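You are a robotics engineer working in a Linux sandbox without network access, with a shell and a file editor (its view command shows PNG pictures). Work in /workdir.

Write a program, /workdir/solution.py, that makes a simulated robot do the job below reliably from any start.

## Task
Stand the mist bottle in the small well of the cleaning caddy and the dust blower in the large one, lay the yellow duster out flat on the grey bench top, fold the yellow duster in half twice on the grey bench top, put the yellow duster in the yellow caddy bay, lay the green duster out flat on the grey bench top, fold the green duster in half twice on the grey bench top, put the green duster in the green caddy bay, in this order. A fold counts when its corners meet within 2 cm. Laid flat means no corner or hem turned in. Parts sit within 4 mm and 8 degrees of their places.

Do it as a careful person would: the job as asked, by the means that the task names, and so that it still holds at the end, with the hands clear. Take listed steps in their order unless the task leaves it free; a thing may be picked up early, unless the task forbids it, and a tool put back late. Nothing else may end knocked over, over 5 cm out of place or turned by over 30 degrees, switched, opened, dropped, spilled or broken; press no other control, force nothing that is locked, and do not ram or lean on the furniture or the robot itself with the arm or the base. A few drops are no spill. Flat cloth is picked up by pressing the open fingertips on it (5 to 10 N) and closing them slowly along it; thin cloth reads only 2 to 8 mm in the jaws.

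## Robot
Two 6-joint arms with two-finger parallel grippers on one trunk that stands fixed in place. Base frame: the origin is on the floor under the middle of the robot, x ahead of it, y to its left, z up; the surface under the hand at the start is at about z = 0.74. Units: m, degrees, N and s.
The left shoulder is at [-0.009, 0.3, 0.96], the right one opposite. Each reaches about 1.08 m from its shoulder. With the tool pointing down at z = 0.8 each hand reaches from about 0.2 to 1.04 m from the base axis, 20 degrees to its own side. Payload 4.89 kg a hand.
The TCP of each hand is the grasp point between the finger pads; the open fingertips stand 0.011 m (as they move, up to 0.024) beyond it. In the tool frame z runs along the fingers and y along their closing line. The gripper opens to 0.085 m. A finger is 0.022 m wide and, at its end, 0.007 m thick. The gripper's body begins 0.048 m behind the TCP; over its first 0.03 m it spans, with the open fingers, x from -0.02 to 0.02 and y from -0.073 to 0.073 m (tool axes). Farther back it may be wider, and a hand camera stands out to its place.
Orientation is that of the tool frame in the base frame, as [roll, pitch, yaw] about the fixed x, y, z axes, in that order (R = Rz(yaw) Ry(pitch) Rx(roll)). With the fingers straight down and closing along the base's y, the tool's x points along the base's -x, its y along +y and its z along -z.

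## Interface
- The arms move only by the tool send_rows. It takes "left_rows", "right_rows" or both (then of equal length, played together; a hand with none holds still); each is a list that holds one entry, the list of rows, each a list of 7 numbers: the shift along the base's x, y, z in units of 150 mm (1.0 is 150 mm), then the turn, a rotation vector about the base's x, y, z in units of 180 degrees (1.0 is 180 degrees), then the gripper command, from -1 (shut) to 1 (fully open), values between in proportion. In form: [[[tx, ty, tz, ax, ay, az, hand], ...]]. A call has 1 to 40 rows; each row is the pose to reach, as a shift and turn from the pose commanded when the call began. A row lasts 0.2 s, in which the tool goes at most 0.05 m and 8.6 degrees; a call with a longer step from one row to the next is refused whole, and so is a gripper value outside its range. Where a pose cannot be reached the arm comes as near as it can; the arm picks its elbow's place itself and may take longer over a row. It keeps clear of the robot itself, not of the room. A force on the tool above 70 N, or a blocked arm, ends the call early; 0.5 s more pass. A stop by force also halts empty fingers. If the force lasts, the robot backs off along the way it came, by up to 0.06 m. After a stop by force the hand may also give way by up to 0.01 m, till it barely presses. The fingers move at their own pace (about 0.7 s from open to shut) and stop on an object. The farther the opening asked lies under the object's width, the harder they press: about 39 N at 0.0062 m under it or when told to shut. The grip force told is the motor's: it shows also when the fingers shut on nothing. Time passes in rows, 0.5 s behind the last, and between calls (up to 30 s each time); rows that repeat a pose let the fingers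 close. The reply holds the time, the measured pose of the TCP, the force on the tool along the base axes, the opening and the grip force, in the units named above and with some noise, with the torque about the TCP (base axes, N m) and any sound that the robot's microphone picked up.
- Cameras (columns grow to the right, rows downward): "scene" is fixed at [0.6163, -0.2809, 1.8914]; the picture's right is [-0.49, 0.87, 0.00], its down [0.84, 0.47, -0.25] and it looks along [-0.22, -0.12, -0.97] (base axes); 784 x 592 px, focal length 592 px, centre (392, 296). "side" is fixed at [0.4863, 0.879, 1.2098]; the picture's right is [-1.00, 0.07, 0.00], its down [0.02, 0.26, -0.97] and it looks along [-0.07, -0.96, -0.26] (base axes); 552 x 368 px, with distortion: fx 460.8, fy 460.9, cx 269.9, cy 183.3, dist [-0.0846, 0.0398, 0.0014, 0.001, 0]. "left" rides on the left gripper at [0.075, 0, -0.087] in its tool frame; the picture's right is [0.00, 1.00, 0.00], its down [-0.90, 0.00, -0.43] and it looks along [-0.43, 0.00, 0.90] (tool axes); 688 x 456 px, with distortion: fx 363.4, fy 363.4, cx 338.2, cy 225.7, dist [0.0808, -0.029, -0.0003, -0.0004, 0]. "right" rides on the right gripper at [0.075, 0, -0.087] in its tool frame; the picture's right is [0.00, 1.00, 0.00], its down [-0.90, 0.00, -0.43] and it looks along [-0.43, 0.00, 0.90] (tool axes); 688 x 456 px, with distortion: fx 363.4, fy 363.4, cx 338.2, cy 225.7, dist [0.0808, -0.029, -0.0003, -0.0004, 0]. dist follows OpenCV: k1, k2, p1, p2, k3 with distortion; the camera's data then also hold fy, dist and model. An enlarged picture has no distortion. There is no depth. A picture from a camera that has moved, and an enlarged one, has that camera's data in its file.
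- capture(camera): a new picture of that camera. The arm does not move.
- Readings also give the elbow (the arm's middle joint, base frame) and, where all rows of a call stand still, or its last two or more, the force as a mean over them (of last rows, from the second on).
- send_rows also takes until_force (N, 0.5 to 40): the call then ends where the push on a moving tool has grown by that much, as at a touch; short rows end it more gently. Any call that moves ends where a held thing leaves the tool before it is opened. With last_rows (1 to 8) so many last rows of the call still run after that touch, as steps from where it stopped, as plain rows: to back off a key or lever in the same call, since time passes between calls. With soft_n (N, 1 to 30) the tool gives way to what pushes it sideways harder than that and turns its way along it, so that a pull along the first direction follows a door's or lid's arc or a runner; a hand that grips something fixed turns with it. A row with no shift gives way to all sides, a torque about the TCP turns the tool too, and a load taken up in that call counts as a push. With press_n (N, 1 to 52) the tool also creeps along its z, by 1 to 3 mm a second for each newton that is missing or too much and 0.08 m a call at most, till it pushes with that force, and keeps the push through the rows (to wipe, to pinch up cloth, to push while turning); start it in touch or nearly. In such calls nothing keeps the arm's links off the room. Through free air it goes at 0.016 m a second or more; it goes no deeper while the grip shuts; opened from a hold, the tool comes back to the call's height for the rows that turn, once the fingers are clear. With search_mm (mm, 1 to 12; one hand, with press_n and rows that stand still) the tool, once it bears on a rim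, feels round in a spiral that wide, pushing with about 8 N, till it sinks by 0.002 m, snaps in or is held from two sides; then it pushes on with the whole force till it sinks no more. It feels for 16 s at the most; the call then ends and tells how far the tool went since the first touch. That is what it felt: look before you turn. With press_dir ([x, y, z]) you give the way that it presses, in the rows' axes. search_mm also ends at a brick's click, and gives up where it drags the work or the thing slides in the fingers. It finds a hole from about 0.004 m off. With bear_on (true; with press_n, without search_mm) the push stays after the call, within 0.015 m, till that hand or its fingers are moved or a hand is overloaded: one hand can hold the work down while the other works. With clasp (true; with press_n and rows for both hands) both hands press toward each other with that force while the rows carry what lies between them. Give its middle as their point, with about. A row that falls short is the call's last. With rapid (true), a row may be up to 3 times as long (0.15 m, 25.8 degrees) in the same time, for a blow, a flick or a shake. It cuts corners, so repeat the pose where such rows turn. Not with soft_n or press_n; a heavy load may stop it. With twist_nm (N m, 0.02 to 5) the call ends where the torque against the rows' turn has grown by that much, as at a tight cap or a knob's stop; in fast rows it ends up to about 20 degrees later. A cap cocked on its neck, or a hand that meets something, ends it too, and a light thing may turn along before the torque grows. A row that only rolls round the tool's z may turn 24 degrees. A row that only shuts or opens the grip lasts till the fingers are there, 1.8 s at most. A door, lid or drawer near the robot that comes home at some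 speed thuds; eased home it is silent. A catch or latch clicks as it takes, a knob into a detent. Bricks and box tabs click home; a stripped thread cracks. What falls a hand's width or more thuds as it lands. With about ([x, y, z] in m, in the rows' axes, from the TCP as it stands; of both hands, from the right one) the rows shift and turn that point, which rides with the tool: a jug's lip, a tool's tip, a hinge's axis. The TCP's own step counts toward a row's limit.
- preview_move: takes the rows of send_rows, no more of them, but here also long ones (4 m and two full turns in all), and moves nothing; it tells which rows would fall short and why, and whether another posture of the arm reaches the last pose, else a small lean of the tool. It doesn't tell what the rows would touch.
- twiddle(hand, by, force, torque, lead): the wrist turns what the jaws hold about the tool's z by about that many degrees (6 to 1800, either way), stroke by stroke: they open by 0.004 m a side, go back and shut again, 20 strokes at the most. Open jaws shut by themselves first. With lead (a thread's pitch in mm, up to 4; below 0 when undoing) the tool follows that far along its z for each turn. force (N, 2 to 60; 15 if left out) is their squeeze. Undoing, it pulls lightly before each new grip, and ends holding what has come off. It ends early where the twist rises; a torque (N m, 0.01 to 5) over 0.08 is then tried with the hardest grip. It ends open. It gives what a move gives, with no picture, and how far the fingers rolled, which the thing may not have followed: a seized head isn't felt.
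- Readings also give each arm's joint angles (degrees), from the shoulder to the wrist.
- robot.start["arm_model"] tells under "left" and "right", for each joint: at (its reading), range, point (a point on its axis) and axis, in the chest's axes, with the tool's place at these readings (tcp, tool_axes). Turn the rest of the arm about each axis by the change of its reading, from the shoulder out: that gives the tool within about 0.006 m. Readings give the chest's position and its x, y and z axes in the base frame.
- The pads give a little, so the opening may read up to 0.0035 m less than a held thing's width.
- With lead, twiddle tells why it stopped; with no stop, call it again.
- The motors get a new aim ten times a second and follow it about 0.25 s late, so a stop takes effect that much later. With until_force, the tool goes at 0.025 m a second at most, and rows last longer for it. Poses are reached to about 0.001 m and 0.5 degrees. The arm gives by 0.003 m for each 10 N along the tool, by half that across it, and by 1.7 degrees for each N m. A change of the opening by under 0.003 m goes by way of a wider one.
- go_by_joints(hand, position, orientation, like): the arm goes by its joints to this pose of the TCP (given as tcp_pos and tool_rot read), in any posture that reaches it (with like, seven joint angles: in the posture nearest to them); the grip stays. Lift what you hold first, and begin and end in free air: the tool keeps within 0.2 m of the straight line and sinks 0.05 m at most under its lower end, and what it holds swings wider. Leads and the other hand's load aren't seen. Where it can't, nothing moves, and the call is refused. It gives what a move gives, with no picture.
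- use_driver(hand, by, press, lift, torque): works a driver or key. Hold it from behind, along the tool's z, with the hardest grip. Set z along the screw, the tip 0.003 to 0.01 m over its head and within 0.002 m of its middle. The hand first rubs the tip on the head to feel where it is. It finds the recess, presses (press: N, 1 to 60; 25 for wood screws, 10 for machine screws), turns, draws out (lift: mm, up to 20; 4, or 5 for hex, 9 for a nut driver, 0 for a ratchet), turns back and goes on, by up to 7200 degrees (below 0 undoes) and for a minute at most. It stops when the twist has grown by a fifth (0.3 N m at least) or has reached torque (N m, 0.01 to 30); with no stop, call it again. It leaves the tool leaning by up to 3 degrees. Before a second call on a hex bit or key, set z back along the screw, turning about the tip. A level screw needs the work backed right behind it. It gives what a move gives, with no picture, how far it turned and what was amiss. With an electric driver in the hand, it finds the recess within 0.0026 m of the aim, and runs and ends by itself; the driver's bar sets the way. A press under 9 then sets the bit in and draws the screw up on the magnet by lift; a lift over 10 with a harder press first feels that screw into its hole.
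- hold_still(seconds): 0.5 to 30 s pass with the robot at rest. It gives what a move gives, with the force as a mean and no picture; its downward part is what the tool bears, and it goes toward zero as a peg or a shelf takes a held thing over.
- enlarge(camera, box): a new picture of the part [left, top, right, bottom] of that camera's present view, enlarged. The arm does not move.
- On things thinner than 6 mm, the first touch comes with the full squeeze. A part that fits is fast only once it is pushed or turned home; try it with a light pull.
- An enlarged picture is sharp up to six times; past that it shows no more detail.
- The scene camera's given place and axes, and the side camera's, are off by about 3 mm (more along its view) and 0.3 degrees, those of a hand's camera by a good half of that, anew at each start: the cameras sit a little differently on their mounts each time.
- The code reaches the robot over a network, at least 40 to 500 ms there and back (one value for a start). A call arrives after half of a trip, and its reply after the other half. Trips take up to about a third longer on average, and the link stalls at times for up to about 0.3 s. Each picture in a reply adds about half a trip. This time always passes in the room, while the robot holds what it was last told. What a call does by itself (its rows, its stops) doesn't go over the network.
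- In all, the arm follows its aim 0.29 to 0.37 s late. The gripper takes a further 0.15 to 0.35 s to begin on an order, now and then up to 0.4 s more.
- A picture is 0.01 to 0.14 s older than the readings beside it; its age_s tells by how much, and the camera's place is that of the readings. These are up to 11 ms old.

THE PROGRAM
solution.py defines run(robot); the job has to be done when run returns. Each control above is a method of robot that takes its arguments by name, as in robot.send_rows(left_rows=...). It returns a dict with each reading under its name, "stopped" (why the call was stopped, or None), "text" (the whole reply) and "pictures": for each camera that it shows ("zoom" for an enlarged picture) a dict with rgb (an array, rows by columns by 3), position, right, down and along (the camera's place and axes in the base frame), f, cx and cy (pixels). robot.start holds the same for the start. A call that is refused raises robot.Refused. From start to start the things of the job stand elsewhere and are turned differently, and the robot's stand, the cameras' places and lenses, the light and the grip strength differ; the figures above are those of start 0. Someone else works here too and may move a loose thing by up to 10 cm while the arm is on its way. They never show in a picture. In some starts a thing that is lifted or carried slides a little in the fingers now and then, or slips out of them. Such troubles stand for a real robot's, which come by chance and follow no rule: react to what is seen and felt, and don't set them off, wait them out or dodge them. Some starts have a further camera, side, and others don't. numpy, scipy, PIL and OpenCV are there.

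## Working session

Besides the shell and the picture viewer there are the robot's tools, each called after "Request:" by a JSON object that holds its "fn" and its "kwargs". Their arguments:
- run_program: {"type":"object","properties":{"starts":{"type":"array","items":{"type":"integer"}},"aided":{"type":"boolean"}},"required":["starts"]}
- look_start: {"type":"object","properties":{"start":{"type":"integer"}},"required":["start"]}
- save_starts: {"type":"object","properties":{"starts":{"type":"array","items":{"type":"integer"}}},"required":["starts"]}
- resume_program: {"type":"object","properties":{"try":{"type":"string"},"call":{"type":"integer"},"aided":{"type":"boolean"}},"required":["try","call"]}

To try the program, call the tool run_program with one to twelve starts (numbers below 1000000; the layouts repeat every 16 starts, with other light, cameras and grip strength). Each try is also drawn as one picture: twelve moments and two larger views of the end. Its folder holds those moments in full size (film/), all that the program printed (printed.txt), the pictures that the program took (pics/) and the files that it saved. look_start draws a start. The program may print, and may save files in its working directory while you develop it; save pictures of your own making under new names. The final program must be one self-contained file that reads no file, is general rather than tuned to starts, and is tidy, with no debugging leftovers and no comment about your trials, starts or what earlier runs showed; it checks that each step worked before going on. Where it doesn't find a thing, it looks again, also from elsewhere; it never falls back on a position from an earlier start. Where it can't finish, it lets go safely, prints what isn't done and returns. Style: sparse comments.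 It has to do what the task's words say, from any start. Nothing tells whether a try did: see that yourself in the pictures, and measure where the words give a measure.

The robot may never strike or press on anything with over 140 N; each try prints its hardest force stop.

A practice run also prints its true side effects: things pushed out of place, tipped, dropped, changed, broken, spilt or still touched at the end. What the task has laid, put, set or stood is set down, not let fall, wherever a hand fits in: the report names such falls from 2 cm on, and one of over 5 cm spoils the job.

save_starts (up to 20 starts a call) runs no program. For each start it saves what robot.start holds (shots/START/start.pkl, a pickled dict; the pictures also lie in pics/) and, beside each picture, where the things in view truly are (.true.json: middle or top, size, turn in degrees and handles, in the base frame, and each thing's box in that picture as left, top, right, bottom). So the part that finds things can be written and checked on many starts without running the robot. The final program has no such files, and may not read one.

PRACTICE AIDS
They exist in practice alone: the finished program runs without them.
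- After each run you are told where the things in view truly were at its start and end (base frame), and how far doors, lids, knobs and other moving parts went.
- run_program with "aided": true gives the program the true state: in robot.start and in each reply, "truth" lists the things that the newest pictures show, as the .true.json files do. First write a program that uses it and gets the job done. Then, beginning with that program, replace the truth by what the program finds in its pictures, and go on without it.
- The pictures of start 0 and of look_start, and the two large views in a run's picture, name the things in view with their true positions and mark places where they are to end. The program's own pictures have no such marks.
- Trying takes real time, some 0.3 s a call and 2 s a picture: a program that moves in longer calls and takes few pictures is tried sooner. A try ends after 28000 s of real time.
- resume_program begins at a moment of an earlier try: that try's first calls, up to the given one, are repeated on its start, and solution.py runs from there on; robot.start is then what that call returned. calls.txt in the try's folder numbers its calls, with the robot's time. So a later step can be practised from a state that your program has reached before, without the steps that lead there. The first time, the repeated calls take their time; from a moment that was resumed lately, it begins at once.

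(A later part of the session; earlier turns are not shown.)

View /tmp/m.png

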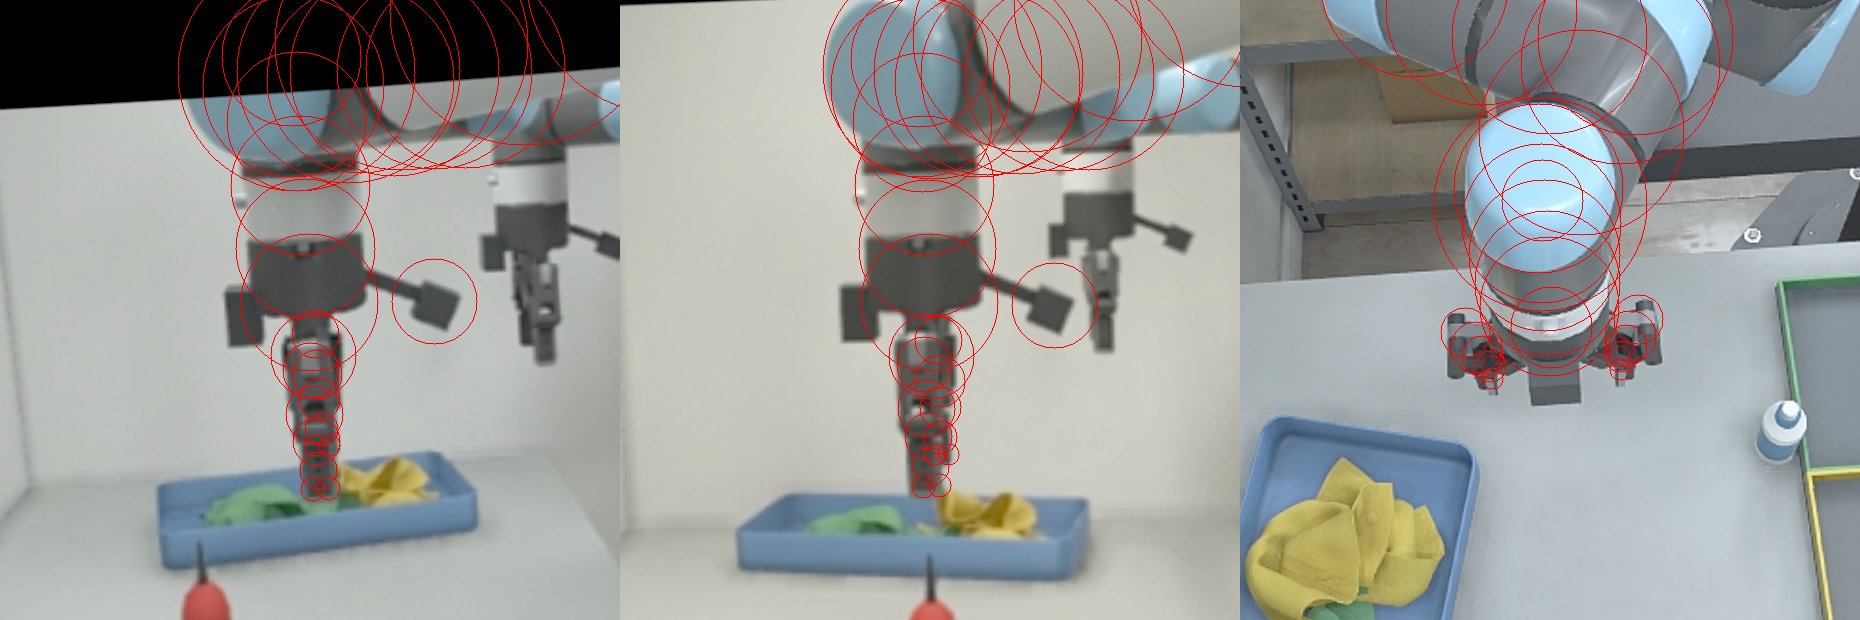

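```bash
cd /workdir; ls dev; wc -l dev/*.py; cat dev/lib.py
```

```text
__pycache__
base.py
cloth.py
cloth_015.py
cloth_018.py
cloth_020.py
cloth_old.py
corn.py
corner_t.py
counter
data
dbg.py
fake.py
lib.py
lib_015.py
lib_018.py
lib_020.py
mkset.py
montage.py
ol_t.py
pick.py
plan_t.py
pol_t.py
seq.py
sharp_t.py
show.py
sight.py
stereo_t.py
story.py
top.py
   281 dev/base.py
   672 dev/cloth.py
   540 dev/cloth_015.py
   626 dev/cloth_018.py
   672 dev/cloth_020.py
   370 dev/cloth_old.py
    15 dev/corn.py
    46 dev/corner_t.py
    71 dev/dbg.py
    61 dev/fake.py
   448 dev/lib.py
   392 dev/lib_015.py
   401 dev/lib_018.py
   408 dev/lib_020.py
    33 dev/mkset.py
    17 dev/montage.py
    13 dev/ol_t.py
    13 dev/pick.py
    12 dev/plan_t.py
    17 dev/pol_t.py
    21 dev/seq.py
    14 dev/sharp_t.py
    12 dev/show.py
   237 dev/sight.py
     6 dev/stereo_t.py
    20 dev/story.py
    14 dev/top.py
  5432 total
import functools
import itertools
from collections import namedtuple

import numpy as np
import cv2
from scipy import ndimage
from scipy.optimize import minimize
from scipy.spatial.transform import Rotation as Rot

TOP = 0.74
FELT = TOP + 0.0025
SIDE = {'left': 1.0, 'right': -1.0}
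OTHER = {'left': 'right', 'right': 'left'}
UP = np.array([0.0, 0.0, 1.0])
XY = np.array([1.0, 1.0, 0.0])
SHUT = -1.0
SHOULDER = np.array([0.06, -0.42, 0.96])


def vec(*a):
    return np.array(a, float)


def at(p, z):
    return vec(p[0], p[1], z)


def norm(v):
    return float(np.linalg.norm(v))


def unit(v):
    return np.asarray(v, float) / max(norm(v), 1e-9)


def cross(a, b):
    return vec(a[1] * b[2] - a[2] * b[1], a[2] * b[0] - a[0] * b[2], a[0] * b[1] - a[1] * b[0])


def heading(d):
    return float(np.degrees(np.arctan2(d[1], d[0])))


def way(deg):
    return vec(np.cos(np.radians(deg)), np.sin(np.radians(deg)), 0)


def wrap(deg, period=360.0):
    return (deg + period / 2) % period - period / 2


def turn(axis, deg):
    return cv2.Rodrigues(unit(axis) * np.radians(deg))[0]


def degrees(R):
    return float(np.degrees(np.arccos(np.clip((np.trace(R) - 1) / 2, -1, 1))))


def ramp(x, zero, one):
    return np.clip((x - zero) / (one - zero), 0, 1)


def righting(axis):
    """The shortest turn that stands this axis upright."""
    return turn(cross(axis, UP) + vec(1e-9, 0, 0), np.degrees(np.arccos(np.clip(axis[2], -1, 1))))


def down(yaw=0.0, lean=0.0, toward=None):
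    """Tool pointing down, its fingertips leaning toward a heading (by default away from its camera)."""
    R = turn(UP, yaw) @ np.diag([-1.0, 1.0, -1.0])
    return turn(way((yaw if toward is None else toward) - 90), lean) @ R


def jaw(opening):
    return float(np.clip(opening / 0.0425 - 1, -1, 1))


def tip(opening):
    """How far the fingertips stand beyond the TCP."""
    return 0.024 - 0.057 * (1 - np.sqrt(1 - (opening / 0.114 - 0.105) ** 2))


def wrist(hand, p, R):
    """The wrist's three joints from the tool back, the distance from the shoulder, and the last joint's angle."""
    m = vec(1, -SIDE[hand], 1)
    z, x = R[:, 2] * m, R[:, 0] * m
    c = (p - 0.242 * R[:, 2]) * m - SHOULDER
    pan = np.arctan2(c[1], c[0]) - np.arcsin(min(1, 0.134 / np.hypot(c[0], c[1])))
    across = vec(-np.sin(pan), np.cos(pan), 0)
    w = unit(cross(z, across))
    joints = np.array([c, c - 0.1 * w, c - 0.1 * w - 0.134 * across])
    return (joints + SHOULDER) * m, norm(joints[2]), np.degrees(np.arctan2(cross(-w, x) @ z, -w @ x))


def stretch(hand, p, R):
    return wrist(hand, p, R)[1:]


def gripper(p, R, opening=0.0):
    """Balls (x, y, z, radius) that stand for a gripper with its camera."""
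    w, end = opening / 2, tip(opening)
    finger = [(-0.005, w + 0.004, end - 0.006, 0.008), (0.005, w + 0.004, end - 0.006, 0.008), (0, w + 0.004, end - 0.018, 0.012),
              (0, w + 0.008, end - 0.038, 0.015), (0, 0.017 + 0.85 * w, -0.045, 0.018), (0, 0.049 + 0.2 * w, -0.073, 0.017)]
    local = finger + [(x, -y, z, r) for x, y, z, r in finger] + [(0, 0, -0.07, 0.028), (0.08, 0, -0.1, 0.028)]
    local = np.array(local + [(0, 0, z, 0.045) for z in (-0.105, -0.14, -0.18, -0.22, -0.26)])
    return np.c_[p + local[:, :3] @ R.T, local[:, 3]]


def body(hand, p, R, opening=0.0):
    """Balls that stand for a gripper, its wrist and its forearm."""
    joints, span, _ = wrist(hand, p, R)
    shoulder = SHOULDER * vec(1, -SIDE[hand], 1)
    u = unit(joints[2] - shoulder)
    bend = np.sqrt(max(0.0, 0.409 ** 2 - (span / 2) ** 2))
    chain = [*joints, (joints[2] + shoulder) / 2 + bend * unit(UP - u[2] * u)]
    links = np.vstack([np.linspace(a, b, n, endpoint=False) for a, b, n in zip(chain, chain[1:], (2, 3, 7))])
    links = np.vstack([links, joints[1] + 0.2 * (joints[1] - joints[0])])
    return np.vstack([gripper(p, R, opening), np.c_[links, np.full(len(links), 0.058)]])


def gap(a, b):
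    return float((np.linalg.norm(a[:, None, :3] - b[None, :, :3], axis=2) - a[:, None, 3] - b[None, :, 3]).min())


def block(middle, size, yaw, top, rounding=0.0):
    return [middle[0], middle[1], size[0] / 2, size[1] / 2, *way(yaw)[:2], top, rounding]


def frame(middle, size, yaw, top, thick):
    """The four walls of an open box."""
    return [block(at(middle, 0) + way(yaw + 90 * k) * (size[k % 2] - thick) / 2, (thick, size[1 - k % 2]), yaw + 90 * k, top)
            for k in range(4)]


class Room(dict):
    """Named lists of upright blocks that the arms keep clear of."""

    def gap(self, balls, without=()):
        x, y, long, wide, c, s, top, rounding = np.array([b for k, v in self.items() if k not in without for b in v]).T
        dx, dy = balls[:, :1] - x, balls[:, 1:2] - y
        level = np.hypot(np.maximum(np.abs(dx * c + dy * s) - long, 0), np.maximum(np.abs(dy * c - dx * s) - wide, 0))
        return float((np.hypot(np.maximum(level - rounding, 0), np.maximum(balls[:, 2:3] - top, 0)) - balls[:, 3:]).min())


def outward(hand, p):
    return heading(p[:2] - vec(0.06, 0.42 * SIDE[hand]))


def reaching(hand, p, R, limit=0.8):
    """R, leaned away from the shoulder as far as it takes to reach p."""
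    axis = way(outward(hand, p) - 90)
    for lean in range(0, 62, 2):
        S = turn(axis, lean) @ R
        if stretch(hand, p, S)[0] < limit:
            break
    return S


def touching(p, R, opening, z=FELT):
    """The TCP's place when the fingertips stand on height z round p."""
    return at(p, z + 0.011 * abs(R[2, 0])) - R[:, 2] * tip(opening)


class Picture:
    def __init__(self, data):
        self.data = data
        self.rgb = data['rgb']
        self.pos = np.array(data['position'], float)
        self.axes = np.array([data['right'], data['down'], data['along']], float)
        self.f = vec(data['f'], data.get('fy', data['f']))
        self.centre = vec(data['cx'], data['cy'])
        self.dist = np.array(data.get('dist', np.zeros(5)), float)
        self.K = np.array([[self.f[0], 0, self.centre[0]], [0, self.f[1], self.centre[1]], [0, 0, 1]])

    def project(self, points):
        q = (np.asarray(points) - self.pos) @ self.axes.T
        n = np.clip(q[..., :2] / np.maximum(q[..., 2:], 1e-3), -1.4, 1.4)
        if self.dist.any():
            k1, k2, p1, p2, _ = self.dist
            x, y = n[..., 0], n[..., 1]
            r2 = x * x + y * y
            k = 1 + k1 * r2 + k2 * r2 * r2
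            n = np.stack([x * k + 2 * p1 * x * y + p2 * (r2 + 2 * x * x),
                          y * k + p1 * (r2 + 2 * y * y) + 2 * p2 * x * y], -1)
        return n * self.f + self.centre

    def ray(self, uv):
        uv = np.asarray(uv, float)
        n = cv2.undistortPoints(uv.reshape(-1, 1, 2), self.K, self.dist).reshape(-1, 2)
        return (np.c_[n, np.ones(len(n))] @ self.axes).reshape(uv.shape[:-1] + (3,))

    def onto(self, uv, z):
        d = self.ray(uv)
        return self.pos + d * ((z - self.pos[2]) / d[..., 2])[..., None]

    def warp(self, rays, size):
        """The picture seen along rays @ (column, row, 1); black where it does not reach."""
        H = np.linalg.inv(self.axes @ rays)
        maps = cv2.initUndistortRectifyMap(self.K, self.dist, H, np.eye(3), size, cv2.CV_32FC1)
        x, y, z = (a * np.arange(size[0]) + b * np.arange(size[1])[:, None] + c for a, b, c in self.axes @ rays)
        return cv2.remap(self.rgb, *maps, cv2.INTER_LINEAR) * (np.maximum(np.abs(x), np.abs(y)) < 1.3 * z)[..., None]

    def flat(self, grid, z):
        """The picture laid on a level raster at height z."""
        return self.warp(np.c_[(0, -grid.res, 0), (-grid.res, 0, 0), at(grid.high, z) - self.pos], grid.shape[::-1])

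    def balanced(self):
        """The picture with its light greys made neutral and of one brightness."""
        pixels = self.rgb[::4, ::4].reshape(-1, 3).astype(np.float32)
        grey = pixels[np.ptp(pixels, axis=1) < 0.27 * pixels.max(1)]
        light = grey[grey.sum(1) >= np.percentile(grey.sum(1), 70)] if len(grey) else pixels + 1
        return Picture({**self.data, 'rgb': np.clip(self.rgb * (170 / np.median(light, 0)), 0, 255).astype(np.uint8)})

    def toward(self, point, half, n):
        """An n by n picture, from the same place, of what lies within half of the point."""
        along = unit(point - self.pos)
        right = unit(cross(self.axes[1], along))
        view = Picture(dict(rgb=None, position=self.pos, right=right, down=cross(along, right), along=along,
                            f=n / 2 * norm(point - self.pos) / half, cx=n / 2, cy=n / 2))
        view.rgb = self.warp(view.axes.T @ np.array([[1, 0, -n / 2], [0, 1, -n / 2], [0, 0, view.f[0]]]), (n, n))
        return view


class Grid:
    """A level raster seen from above: rows run toward -x, columns toward -y."""

    def __init__(self, low, high, res):
        self.res, self.high = res, vec(high[0], high[1])
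        self.shape = tuple(np.ceil((self.high - np.asarray(low)[:2]) / res).astype(int))

    def points(self, z):
        r, c = np.indices(self.shape, np.float32)
        return np.stack([self.high[0] - r * self.res, self.high[1] - c * self.res, np.full_like(r, z)], -1)

    def cell(self, p):
        """Column and row."""
        return ((self.high - np.asarray(p)[..., :2]) / self.res)[..., ::-1]

    def place(self, cell):
        return self.high - np.asarray(cell, float)[..., ::-1] * self.res


def blur(image, sigma):
    return cv2.GaussianBlur(image, (0, 0), sigma)


def disc(radius):
    return cv2.getStructuringElement(cv2.MORPH_ELLIPSE, (2 * int(radius) + 1,) * 2)


def largest(mask):
    n, labels, stats, _ = cv2.connectedComponentsWithStats(mask.astype(np.uint8))
    return labels == 1 + np.argmax(stats[1:, 4]) if n > 1 else mask.astype(bool)


HUES = {'yellow': (15, 34, 120), 'green': (46, 82, 70), 'blue': (99, 116, 85), 'red': (170, 10, 110)}


def coloured(rgb, colour):
    low, high, least = HUES[colour]
    h, s, v = cv2.split(cv2.cvtColor(rgb, cv2.COLOR_RGB2HSV))
    return ((h.astype(int) - low) % 180 <= (high - low) % 180) & (s > least) & (v > 20)


def grain(rgb):
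    g = np.log(cv2.cvtColor(rgb, cv2.COLOR_RGB2GRAY).astype(np.float32) + 4)
    g = blur(g, 0.7) - blur(g, 2.5)
    return g / (np.sqrt(blur(g * g, 2.5)) + 0.002)


class Relief:
    """A duster's outline and heights over the bench, from two pictures taken side by side."""

    def __init__(self, a, b, grid, colour, tallest=0.07):
        self.grid = grid
        first, second = a.flat(grid, TOP), b.flat(grid, TOP)
        seen = cv2.morphologyEx(coloured(first, colour).astype(np.uint8), cv2.MORPH_OPEN, disc(2))
        seen = largest(cv2.morphologyEx(seen, cv2.MORPH_OPEN, disc(0.004 / grid.res)))
        seen = coloured(first, colour) & (cv2.dilate(seen.astype(np.uint8), disc(0.004 / grid.res)) > 0)
        A, B = grain(first), grain(second)
        base, above = a.pos[1] - b.pos[1], a.pos[2] - TOP
        shifts = np.arange(-3, abs(base) * tallest / (above - tallest) / grid.res + 1).astype(int)
        power = blur(A * A, 4), blur(B * B, 4)
        score = []
        for s in shifts * int(np.sign(base)):
            score.append(blur(A * np.roll(B, s, 1), 4) / np.sqrt(power[0] * np.roll(power[1], s, 1) + 1e-6))
        score = np.array(score)
        k = np.clip(score.argmax(0), 1, len(shifts) - 2)
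        lo, mid, hi = (np.take_along_axis(score, (k + i)[None], 0)[0] for i in (-1, 0, 1))
        shift = (shifts[k] + np.clip((lo - hi) / np.minimum(2 * (lo + hi - 2 * mid), -1e-6), -1, 1)) * grid.res
        height = cv2.medianBlur((above * shift / (abs(base) + shift)).astype(np.float32), 5)
        sure = seen & (mid > 0.4)
        if sure.any():
            height = height[tuple(ndimage.distance_transform_edt(~sure, return_distances=False, return_indices=True))]
            height += 0.003 - np.clip(np.percentile(height[sure], 1), -0.005, 0.003)
        self.rgb, self.mask, self.height, self.sure = first, seen, height, sure
        grey = np.log(cv2.cvtColor(first, cv2.COLOR_RGB2GRAY).astype(np.float32) + 4)
        self.lines = (blur(grey, 4) - blur(grey, 1.5)) * cv2.erode(seen.astype(np.uint8), disc(6))
        self.eye = a.pos

    def seen(self, image, points):
        cell = self.grid.cell(points)
        return ndimage.map_coordinates(image, [cell[..., 1], cell[..., 0]], order=1, mode='nearest')

    def behind(self, points):
        """Where the cloth above these points of the bench shows in the raster."""
        shown = points
        for _ in range(3):
            height = self.seen(self.height, shown)[..., None]
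            shown = points + (points - self.eye) * XY * height / (self.eye[2] - TOP - height)
        return shown

    def at(self, points):
        return self.seen(self.height, self.behind(points))

    def covers(self, points):
        return self.seen(self.mask.astype(np.float32), self.behind(points))


class Outline:
    """A relief's rim in steps of 2 mm, anticlockwise from above, with its bends and how thick it is."""
    STEP = 0.002

    def __init__(self, relief):
        self.relief = relief
        res = relief.grid.res
        rim = max(cv2.findContours(relief.mask.astype(np.uint8), cv2.RETR_EXTERNAL, cv2.CHAIN_APPROX_NONE)[0], key=len)
        rim = ndimage.gaussian_filter1d(rim[:, 0].astype(float), 1.5, axis=0, mode='wrap')
        s = np.r_[0, np.cumsum(np.linalg.norm(np.roll(rim, -1, 0) - rim, axis=1))] * res
        t = np.arange(0, s[-1], self.STEP)
        self.cells = np.stack([np.interp(t, s, np.r_[rim[:, k], rim[0, k]]) for k in (0, 1)], 1)
        flat = np.c_[relief.grid.place(self.cells), np.full(len(t), TOP)]
        self.n = len(t)
        along = np.roll(flat, -4, 0) - np.roll(flat, 4, 0)
        self.inward = np.cross(UP, along / np.linalg.norm(along, axis=1, keepdims=True))
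        depths = np.arange(0.003, 0.031, 0.002)
        self.profile = relief.seen(relief.height, flat[:, None] + self.inward[:, None] * depths[:, None])
        edge = ndimage.median_filter(self.profile[:, 0], 7, mode='wrap')
        self.xy = (flat + (relief.eye - flat) * (edge / (relief.eye[2] - TOP))[:, None]) * XY
        self.thick = ndimage.median_filter(self.profile[:, :6].max(1), 5, mode='wrap')
        self.bend = self.turning(self.xy, 8)
        self.keenness = np.min([self.turning(flat, k) for k in (3, 7, 12)], axis=0)

    @staticmethod
    def turning(xy, k):
        a, b = xy - np.roll(xy, k, 0), np.roll(xy, -k, 0) - xy
        return np.degrees(np.arctan2(np.cross(a, b)[:, 2], (a * b).sum(1)))

    def peaks(self, least=45):
        return np.flatnonzero((self.bend > least) & (self.bend == ndimage.maximum_filter1d(self.bend, 15, mode='wrap')))

    def part(self, i, n, sense=1):
        return (i + sense * np.arange(n)) % self.n


class Arms:
    def __init__(self, robot):
        self.robot, self.now = robot, robot.start
        self.grip = {h: SHUT if self.now[h + '_finger_force'] > 5 else jaw(self.width(h)) for h in SIDE}
        shown = robot.start['pictures']
        self.mount = {h: (Picture(shown[h]), self.pos(h), self.rot(h)) for h in SIDE if h in shown}

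    def pos(self, hand):
        return np.array(self.now[hand + '_tcp_pos'])

    def rot(self, hand):
        return Rot.from_euler('xyz', self.now[hand + '_tool_rot'], degrees=True).as_matrix()

    def width(self, hand):
        return self.now[hand + '_grip_width']

    def force(self, hand):
        return np.array(self.now.get(hand + '_mean force', self.now[hand + '_force']))

    def note(self, reply):
        if 'left_tcp_pos' in reply:
            self.now = reply
        return reply

    def play(self, poses, **options):
        """Send one row for each (place, orientation, grip) of each hand; tell why it stopped, if it did."""
        base = {h: (self.pos(h), self.rot(h)) for h in poses}
        for i in range(0, len(next(iter(poses.values()))), 40):
            rows = {}
            for h, all_poses in poses.items():
                part, (p0, R0) = all_poses[i:i + 40], base[h]
                rows[h + '_rows'] = [[[*map(float, (p - p0) / 0.15),
                                       *map(float, Rot.from_matrix(R @ R0.T).as_rotvec() / np.pi), float(g)]
                                      for p, R, g in part]]
                base[h], self.grip[h] = part[-1][:2], part[-1][2]
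            stopped = self.note(self.robot.send_rows(**rows, **options))['stopped']
            if stopped:
                return stopped
        return None

    def pose(self, hand):
        return self.pos(hand), self.rot(hand), self.grip[hand]

    def rows(self, ways, speed=0.23, start=None):
        """Row by row through each hand's waypoints (place, orientation, grip); None or no entry keeps a value."""
        now = {h: start[h] if start else self.pose(h) for h in ways}
        poses = {h: [] for h in ways}
        for k in range(max(map(len, ways.values()))):
            if not any(k < len(points) and points[k] for points in ways.values()):
                continue
            goal, spin, n = {}, {}, 1
            for h, points in ways.items():
                asked = (*points[k], None, None, None)[:3] if k < len(points) else (None,) * 3
                goal[h] = tuple(old if new is None else new for new, old in zip(asked, now[h]))
                spin[h] = Rot.from_matrix(goal[h][1] @ now[h][1].T).as_rotvec()
                n = max(n, norm(goal[h][0] - now[h][0]) / (0.2 * speed), np.degrees(norm(spin[h])) / 8)
            for h in ways:
                (p, R, g), (q, _, e) = now[h], goal[h]
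                for f in np.linspace(0, 1, int(np.ceil(n)) + 1)[1:]:
                    poses[h].append((p + f * (q - p), cv2.Rodrigues(f * spin[h])[0] @ R, g + f * (e - g)))
            now = goal
        return poses

    def move(self, ways, speed=0.23, hold=0, **options):
        return self.play({h: rows + rows[-1:] * hold for h, rows in self.rows(ways, speed).items()}, **options)

    def see(self, camera):
        picture = Picture(self.note(self.robot.capture(camera=camera))['pictures'][camera])
        if camera in SIDE:
            self.mount[camera] = picture, self.pos(camera), self.rot(camera)
        return picture

    def expect(self, hand, pose=None):
        """The hand's camera as it now stands, or would at a pose, without taking a picture."""
        if hand not in self.mount:
            self.see(hand)
        old, p, R = self.mount[hand]
        q, S = (pose or self.pose(hand))[:2]
        view = Picture(old.data)
        view.pos, view.axes = q + S @ R.T @ (old.pos - p), old.axes @ R @ S.T
        return view

    def zoom(self, hand, points):
        """An enlarged picture that holds these points."""
        view = self.expect(hand)
        size = vec(*view.rgb.shape[1::-1])
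        uv = np.clip(view.project(points), 0, size)
        half = size * np.clip(max(np.ptp(uv, axis=0) / size), 1 / 6, 1) / 2
        middle = np.clip((uv.min(0) + uv.max(0)) / 2, half, size - half)
        box = [int(round(x)) for x in (*(middle - half), *(middle + half))]
        return Picture(self.note(self.robot.enlarge(camera=hand, box=box))['pictures']['zoom'])
```

```bash
cd /workdir; cat dev/sight.py
```

```text
from dbg import *  #D
RIM = TOP + 0.026
FLOOR = TOP + 0.004
BAYS = {'yellow': vec(0.0965, -0.037, 0), 'green': vec(-0.0965, -0.037, 0)}
BAY = (0.194, 0.196)
TUB, TUB_TOP = (0.4, 0.2), TOP + 0.05
BASKET, BASKET_TOP = (0.44, 0.28), TOP + 0.07
TONES = ('none', 'white', 'black', *HUES)
# What a painted tone (row) earns on a pixel's tone (column); a black pixel may be a finger in front of it.
MARKS = np.array([[0] * 7, [0, 0, 0] + [-0.7] * 4, [0, -0.4, 0.7] + [-0.4] * 4,
                  *([0, -0.5, 0] + [1 if i == j else -0.5 for j in range(4)] for i in range(4))])

Pose = namedtuple('Pose', 'p R')


def lathe(*rings):
    return np.array([way(a) * r + UP * h for h, r in rings for a in range(0, 360, 24)])


def cuboid(slab, low):
    x, y, long, wide, c, s, top, _ = slab
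    return np.array([(x + c * a - s * b, y + s * a + c * b, z - TOP) for a in (-long, long) for b in (-wide, wide) for z in (low, top)])


def border(middle, size, rounding=0.0):
    """Points along a rectangle, without its corners."""
    half = np.array(size) / 2
    return np.array([middle + way(90 * k) * half[k % 2] + way(90 * k + 90) * t
                     for k in range(4) for t in np.arange(rounding - half[1 - k % 2], half[1 - k % 2] - rounding, 0.004)])


def climb(score, steps):
    """The change, of about the size of these steps, that scores best."""
    x = np.zeros(len(steps))
    for size in (1, -0.3):
        simplex = x + size * np.vstack([np.zeros(len(x)), np.eye(len(x))])
        x = minimize(lambda x: -score(x * steps), x, method='Nelder-Mead',
                     options=dict(initial_simplex=simplex, xatol=0.02, fatol=np.inf, maxfev=50 * len(x))).x
    return x * steps


class Sighting:
    """A picture of a thing's surroundings, each pixel sorted by its tone."""

    def __init__(self, picture, middle, half, n):
        view = self.view = picture.toward(middle, half, n)
        bright = view.rgb.max(2)
        self.tones = np.select([bright == 0, *(coloured(view.rgb, colour) for colour in HUES), bright < 58],
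                               [TONES.index(tone) for tone in ('none', *HUES, 'black')], TONES.index('white')).astype(np.uint8)

    def marks(self, shape, pose):
        """The marks for the pixels that the shape would cover, by its tone there and theirs."""
        view, canvas = self.view, np.zeros_like(self.tones)
        eye = (view.pos - pose.p) @ pose.R
        q = (shape.points - eye) @ (view.axes @ pose.R).T
        uv = ((q[:, :2] / q[:, 2:] * view.f + view.centre) * 16).astype(np.int32)
        for k in np.argsort(-((shape.middles - eye) ** 2).sum(1)):
            cv2.fillConvexPoly(canvas, cv2.convexHull(uv[shape.ends[k]:shape.ends[k + 1]]), shape.tones[k], shift=4)
        self.canvas = canvas  #D
        return MARKS * cv2.calcHist([canvas, self.tones], [0, 1], None, [len(TONES)] * 2, [0, len(TONES)] * 2)


class Shape:
    """A rigid thing made of painted convex parts."""

    def __init__(self, parts, middle, half, n):
        self.middle, self.half, self.n = middle, half, n
        self.tones = [TONES.index(tone) for tone, _ in parts]
        self.points = np.vstack([points for _, points in parts])
        self.middles = np.array([points.mean(0) for _, points in parts])
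        self.ends = np.cumsum([0] + [len(points) for _, points in parts])

    def sightings(self, pictures, pose):
        return [Sighting(picture, pose.p + pose.R @ self.middle, self.half, self.n) for picture in pictures]

    def score(self, sightings, pose):
        return sum(s.marks(self, pose).sum() for s in sightings)

    def quality(self, sightings, pose):
        """Near 1 where the pictures show the thing in this pose."""
        marks = sum(s.marks(self, pose) for s in sightings)
        return float(marks.sum() / (np.abs(marks).sum() + 0.003 * self.n ** 2))

    def fit(self, pictures, pose, steps):
        """The quality and the best pose nearby; steps give the freedom in x, y, z and in turns about the thing's own axes."""
        sightings, free = self.sightings(pictures, pose), np.flatnonzero(steps)

        def moved(change):
            x = np.zeros(6)
            x[free] = change
            R = pose.R @ cv2.Rodrigues(x[3:])[0]
            return Pose(pose.p + x[:3] + (pose.R - R) @ self.middle, R)

        best = moved(climb(lambda x: self.score(sightings, moved(x)), np.array(steps)[free]))
        self.last = sightings  #D
        return self.quality(sightings, best), best


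Grip = namedtuple('Grip', 'height width angle depth cost')


class Part(Shape):
    """A round thing that belongs in a well of the caddy."""

    def __init__(self, name, colour, sections, well, grips):
        super().__init__([(tone, lathe(*rings)) for tone, *rings in sections], UP * 0.045, 0.1, 220)
        self.name, self.colour, self.well, self.grips = name, colour, well, grips
        self.rings = sorted({ring for _, *rings in sections for ring in rings})

    def blocks(self, pose):
        axis = pose.R[:, 2]
        return [block(pose.p + axis * h, (0, 0), 0, pose.p[2] + axis[2] * h + r * norm(axis[:2]), r) for h, r in self.rings]

    def refit(self, pictures, pose):
        return self.fit(pictures, pose, (0.005, 0.005, 0.005, 0.12, 0.12, 0))

    def flipped(self, pose):
        R = pose.R @ np.diag([1.0, -1.0, -1.0])
        return Pose(pose.p + (pose.R - R) @ self.middle, R)

    def guesses(self, pictures):
        """A standing and a lying pose for each patch of its colour, each with its score."""
        for picture in pictures:
            _, _, stats, middles = cv2.connectedComponentsWithStats(coloured(picture.rgb, self.colour).astype(np.uint8))
            for area, uv in zip(stats[1:, 4], middles[1:]):
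                p, q = picture.onto(uv, FLOOR + self.middle[2]), picture.onto(uv, TOP + 0.023)
                if 0.0001 < area * (norm(p - picture.pos) / picture.f[0]) ** 2 < 0.006 and 0.2 < p[0] < 1.05 and abs(p[1]) < 0.95:
                    sightings = self.sightings(pictures, Pose(p - self.middle, np.eye(3)))
                    standing = [Pose(p - self.middle + unit((p - picture.pos) * XY) * s, np.eye(3)) for s in (0, 0.008, 0.016, 0.024)]
                    lying = [Pose(q - R @ self.middle, R) for R in (turn(way(a), 90) for a in range(0, 180, 30))]
                    for poses in (standing, lying):
                        yield max(((self.score(sightings, pose), pose) for pose in poses), key=lambda x: x[0])

    def search(self, pictures, near=None):
        """(quality, pose) for where it may be, best first; with near, only round that pose."""
        poses, guesses = [near] if near else [], sorted(self.guesses(pictures), key=lambda x: -x[0])
        for score, pose in guesses:
            alike = [other for other in poses if (other.R[2, 2] > 0.5) == (pose.R[2, 2] > 0.5)]
            if (len(alike) < 2 and score > 0.4 * guesses[0][0] and not (near and norm(pose.p - near.p) > 0.2)
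                    and all(norm(pose.p - other.p) > 0.02 for other in alike)):
                poses.append(pose)
        found = [self.refit(pictures, pose) for pose in poses + [self.flipped(pose) for pose in poses if pose.R[2, 2] < 0.5]]
        found = [(quality, pose) for quality, pose in found if quality > 0.25 and -0.01 < self.lowest(pose) - TOP < 0.022]
        return sorted(found, key=lambda x: -x[0] * self.score(self.sightings(pictures, x[1]), x[1]))

    def lowest(self, pose):
        return min(pose.p[2] + pose.R[2, 2] * h - r * norm(pose.R[:2, 2]) for h, r in self.rings)


BOTTLE = Part('mist bottle', 'blue',
              [('white', (0, 0.0185), (0.02, 0.0185)), ('blue', (0.02, 0.0185), (0.043, 0.0185), (0.067, 0.0185)),
               ('white', (0.067, 0.0185), (0.079, 0.0185), (0.088, 0.01)), ('blue', (0.088, 0.01), (0.1015, 0.01)),
               ('white', (0.1015, 0.007), (0.113, 0.007))], vec(-0.15, 0.1, 0),
              [Grip(0.066, 0.037, 0, 0.015, 0), Grip(0.058, 0.037, 45, 0.01, 0.2), Grip(0.058, 0.037, 62, 0.01, 0.2),
               Grip(0.1, 0.02, 62, 0.006, 1.5), Grip(0.1, 0.02, 75, 0.006, 1.5)])
BLOWER = Part('dust blower', 'red',
              [('red', (0, 0.0195), (0.014, 0.0248), (0.03, 0.0248), (0.045, 0.0248), (0.065, 0.018), (0.075, 0.007)),
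               ('black', (0.075, 0.005), (0.096, 0.0035), (0.118, 0.002))], vec(-0.06, 0.1, 0),
              [Grip(0.044, 0.05, angle, 0.012, 0) for angle in (42, 52, 62)])
PLATE = block((0.0965, 0.098), (0.194, 0.074), 0, TOP + 0.012)
CADDY = Shape([(colour, cuboid(wall, FLOOR)) for colour, middle in BAYS.items() for wall in frame(middle, BAY, 0, RIM, 0.004)]
              + [('none', cuboid(PLATE, TOP))], vec(-0.03, 0, 0.02), 0.28, 480)


def lit(rgb):
    return cv2.cvtColor(rgb, cv2.COLOR_RGB2HSV)[..., 2] > 45


def ridges(rgb, sign=1, width=3):
    """How much each pixel stands out as a thin bright line, or (sign < 0) a dark one."""
    grey = sign * blur(np.log(cv2.cvtColor(rgb, cv2.COLOR_RGB2GRAY).astype(np.float32) + 4), 0.8)
    clear = cv2.erode(lit(rgb).astype(np.uint8), disc(5))
    return np.minimum(cv2.morphologyEx(grey, cv2.MORPH_TOPHAT, disc(width)) / 0.08, 1) * clear


def streaks(rgb, colour):
    mask = coloured(rgb, colour).astype(np.float32)
    return blur(mask, 1) - blur(mask, 8)


BENCH = Grid((0.12, -1.05), (1.16, 0.75), 0.002)


def locate(layers, yaws):
    """The mean response and the level pose at which each layer's points fall best on its map of the bench."""
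    soft, best = [(blur(response, 2.5), points) for response, points in layers], None
    for yaw in yaws:
        total = 0
        for response, points in soft:
            kernel = np.zeros((91, 91), np.float32)
            kernel[tuple(np.round(45 - (points @ turn(UP, yaw).T)[:, :2] / BENCH.res / 3).astype(int).T)] = 1
            total = total + cv2.filter2D(response[::3, ::3], -1, kernel / kernel.sum(), borderType=cv2.BORDER_CONSTANT)
        _, value, _, cell = cv2.minMaxLoc(total)
        if not best or value > best[0]:
            best = value, vec(*BENCH.place(3 * np.array(cell)), yaw)

    def score(maps, x, y, yaw):
        return np.mean([ndimage.map_coordinates(response, BENCH.cell(points @ turn(UP, yaw).T + (x, y, 0)).T[::-1], order=1).mean()
                        for response, points in maps])

    found = best[1]
    for maps in (soft, layers):
        found = found + climb(lambda change: score(maps, *(found + change)), vec(0.002, 0.002, 1))
    return score(layers, *found), Pose(at(found, TOP), turn(UP, found[2]))


def overhead(pictures, z, response):
    """The pictures' mean response at each place of the bench, at height z."""
    shown = [picture.flat(BENCH, z) for picture in pictures]
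    return sum(map(response, shown)).astype(np.float32) / np.maximum(1, sum(lit(rgb).astype(np.float32) for rgb in shown))


def find_caddy(pictures):
    layers = [(overhead(pictures, RIM - 0.004, functools.partial(streaks, colour=colour)), border(middle, np.subtract(BAY, 0.004)))
              for colour, middle in BAYS.items()]
    return CADDY.fit(pictures, locate(layers, range(-40, 41, 4))[1], (0.003, 0.003, 0, 0, 0, 0.015))


def find_tub(pictures):
    blue = overhead(pictures, TUB_TOP, lambda rgb: coloured(rgb, 'blue') - 0.5 * lit(rgb))
    edge = [border(vec(0, 0, 0), np.add(TUB, more), 0.03) for more in (-0.012, 0.012, -0.003)]
    return locate([(2 * blue, edge[0]), (-2 * blue, edge[1]), (overhead(pictures, TUB_TOP, ridges), edge[2])], range(-90, 90, 3))


def find_basket(pictures):
    return locate([(overhead(pictures, BASKET_TOP, ridges), border(vec(0, 0, 0), np.subtract(BASKET, 0.004), 0.025))], range(-90, 90, 3))


def find_walls(pictures):
    """How far ahead and how far to the right the dark lines at the walls' feet run."""
    dark, points = overhead(pictures, TOP, functools.partial(ridges, sign=-1, width=5)), BENCH.points(TOP)
    x, y = points[:, 0, 0], points[0, :, 1]
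    ahead = np.percentile(dark[:, np.abs(y + 0.2) < 0.45], 35, axis=1) * (x > 0.85)
    wall = x[ahead >= 0.6 * ahead.max()].min()
    beside = np.percentile(dark[(x > 0.4) & (x < wall)], 65, axis=0) * (y < -0.6)
    log('walls', ahead.max(), beside.max())  #D
    return float(wall), float(y[beside.argmax()]) if beside.max() > 0.25 else -2.0
```

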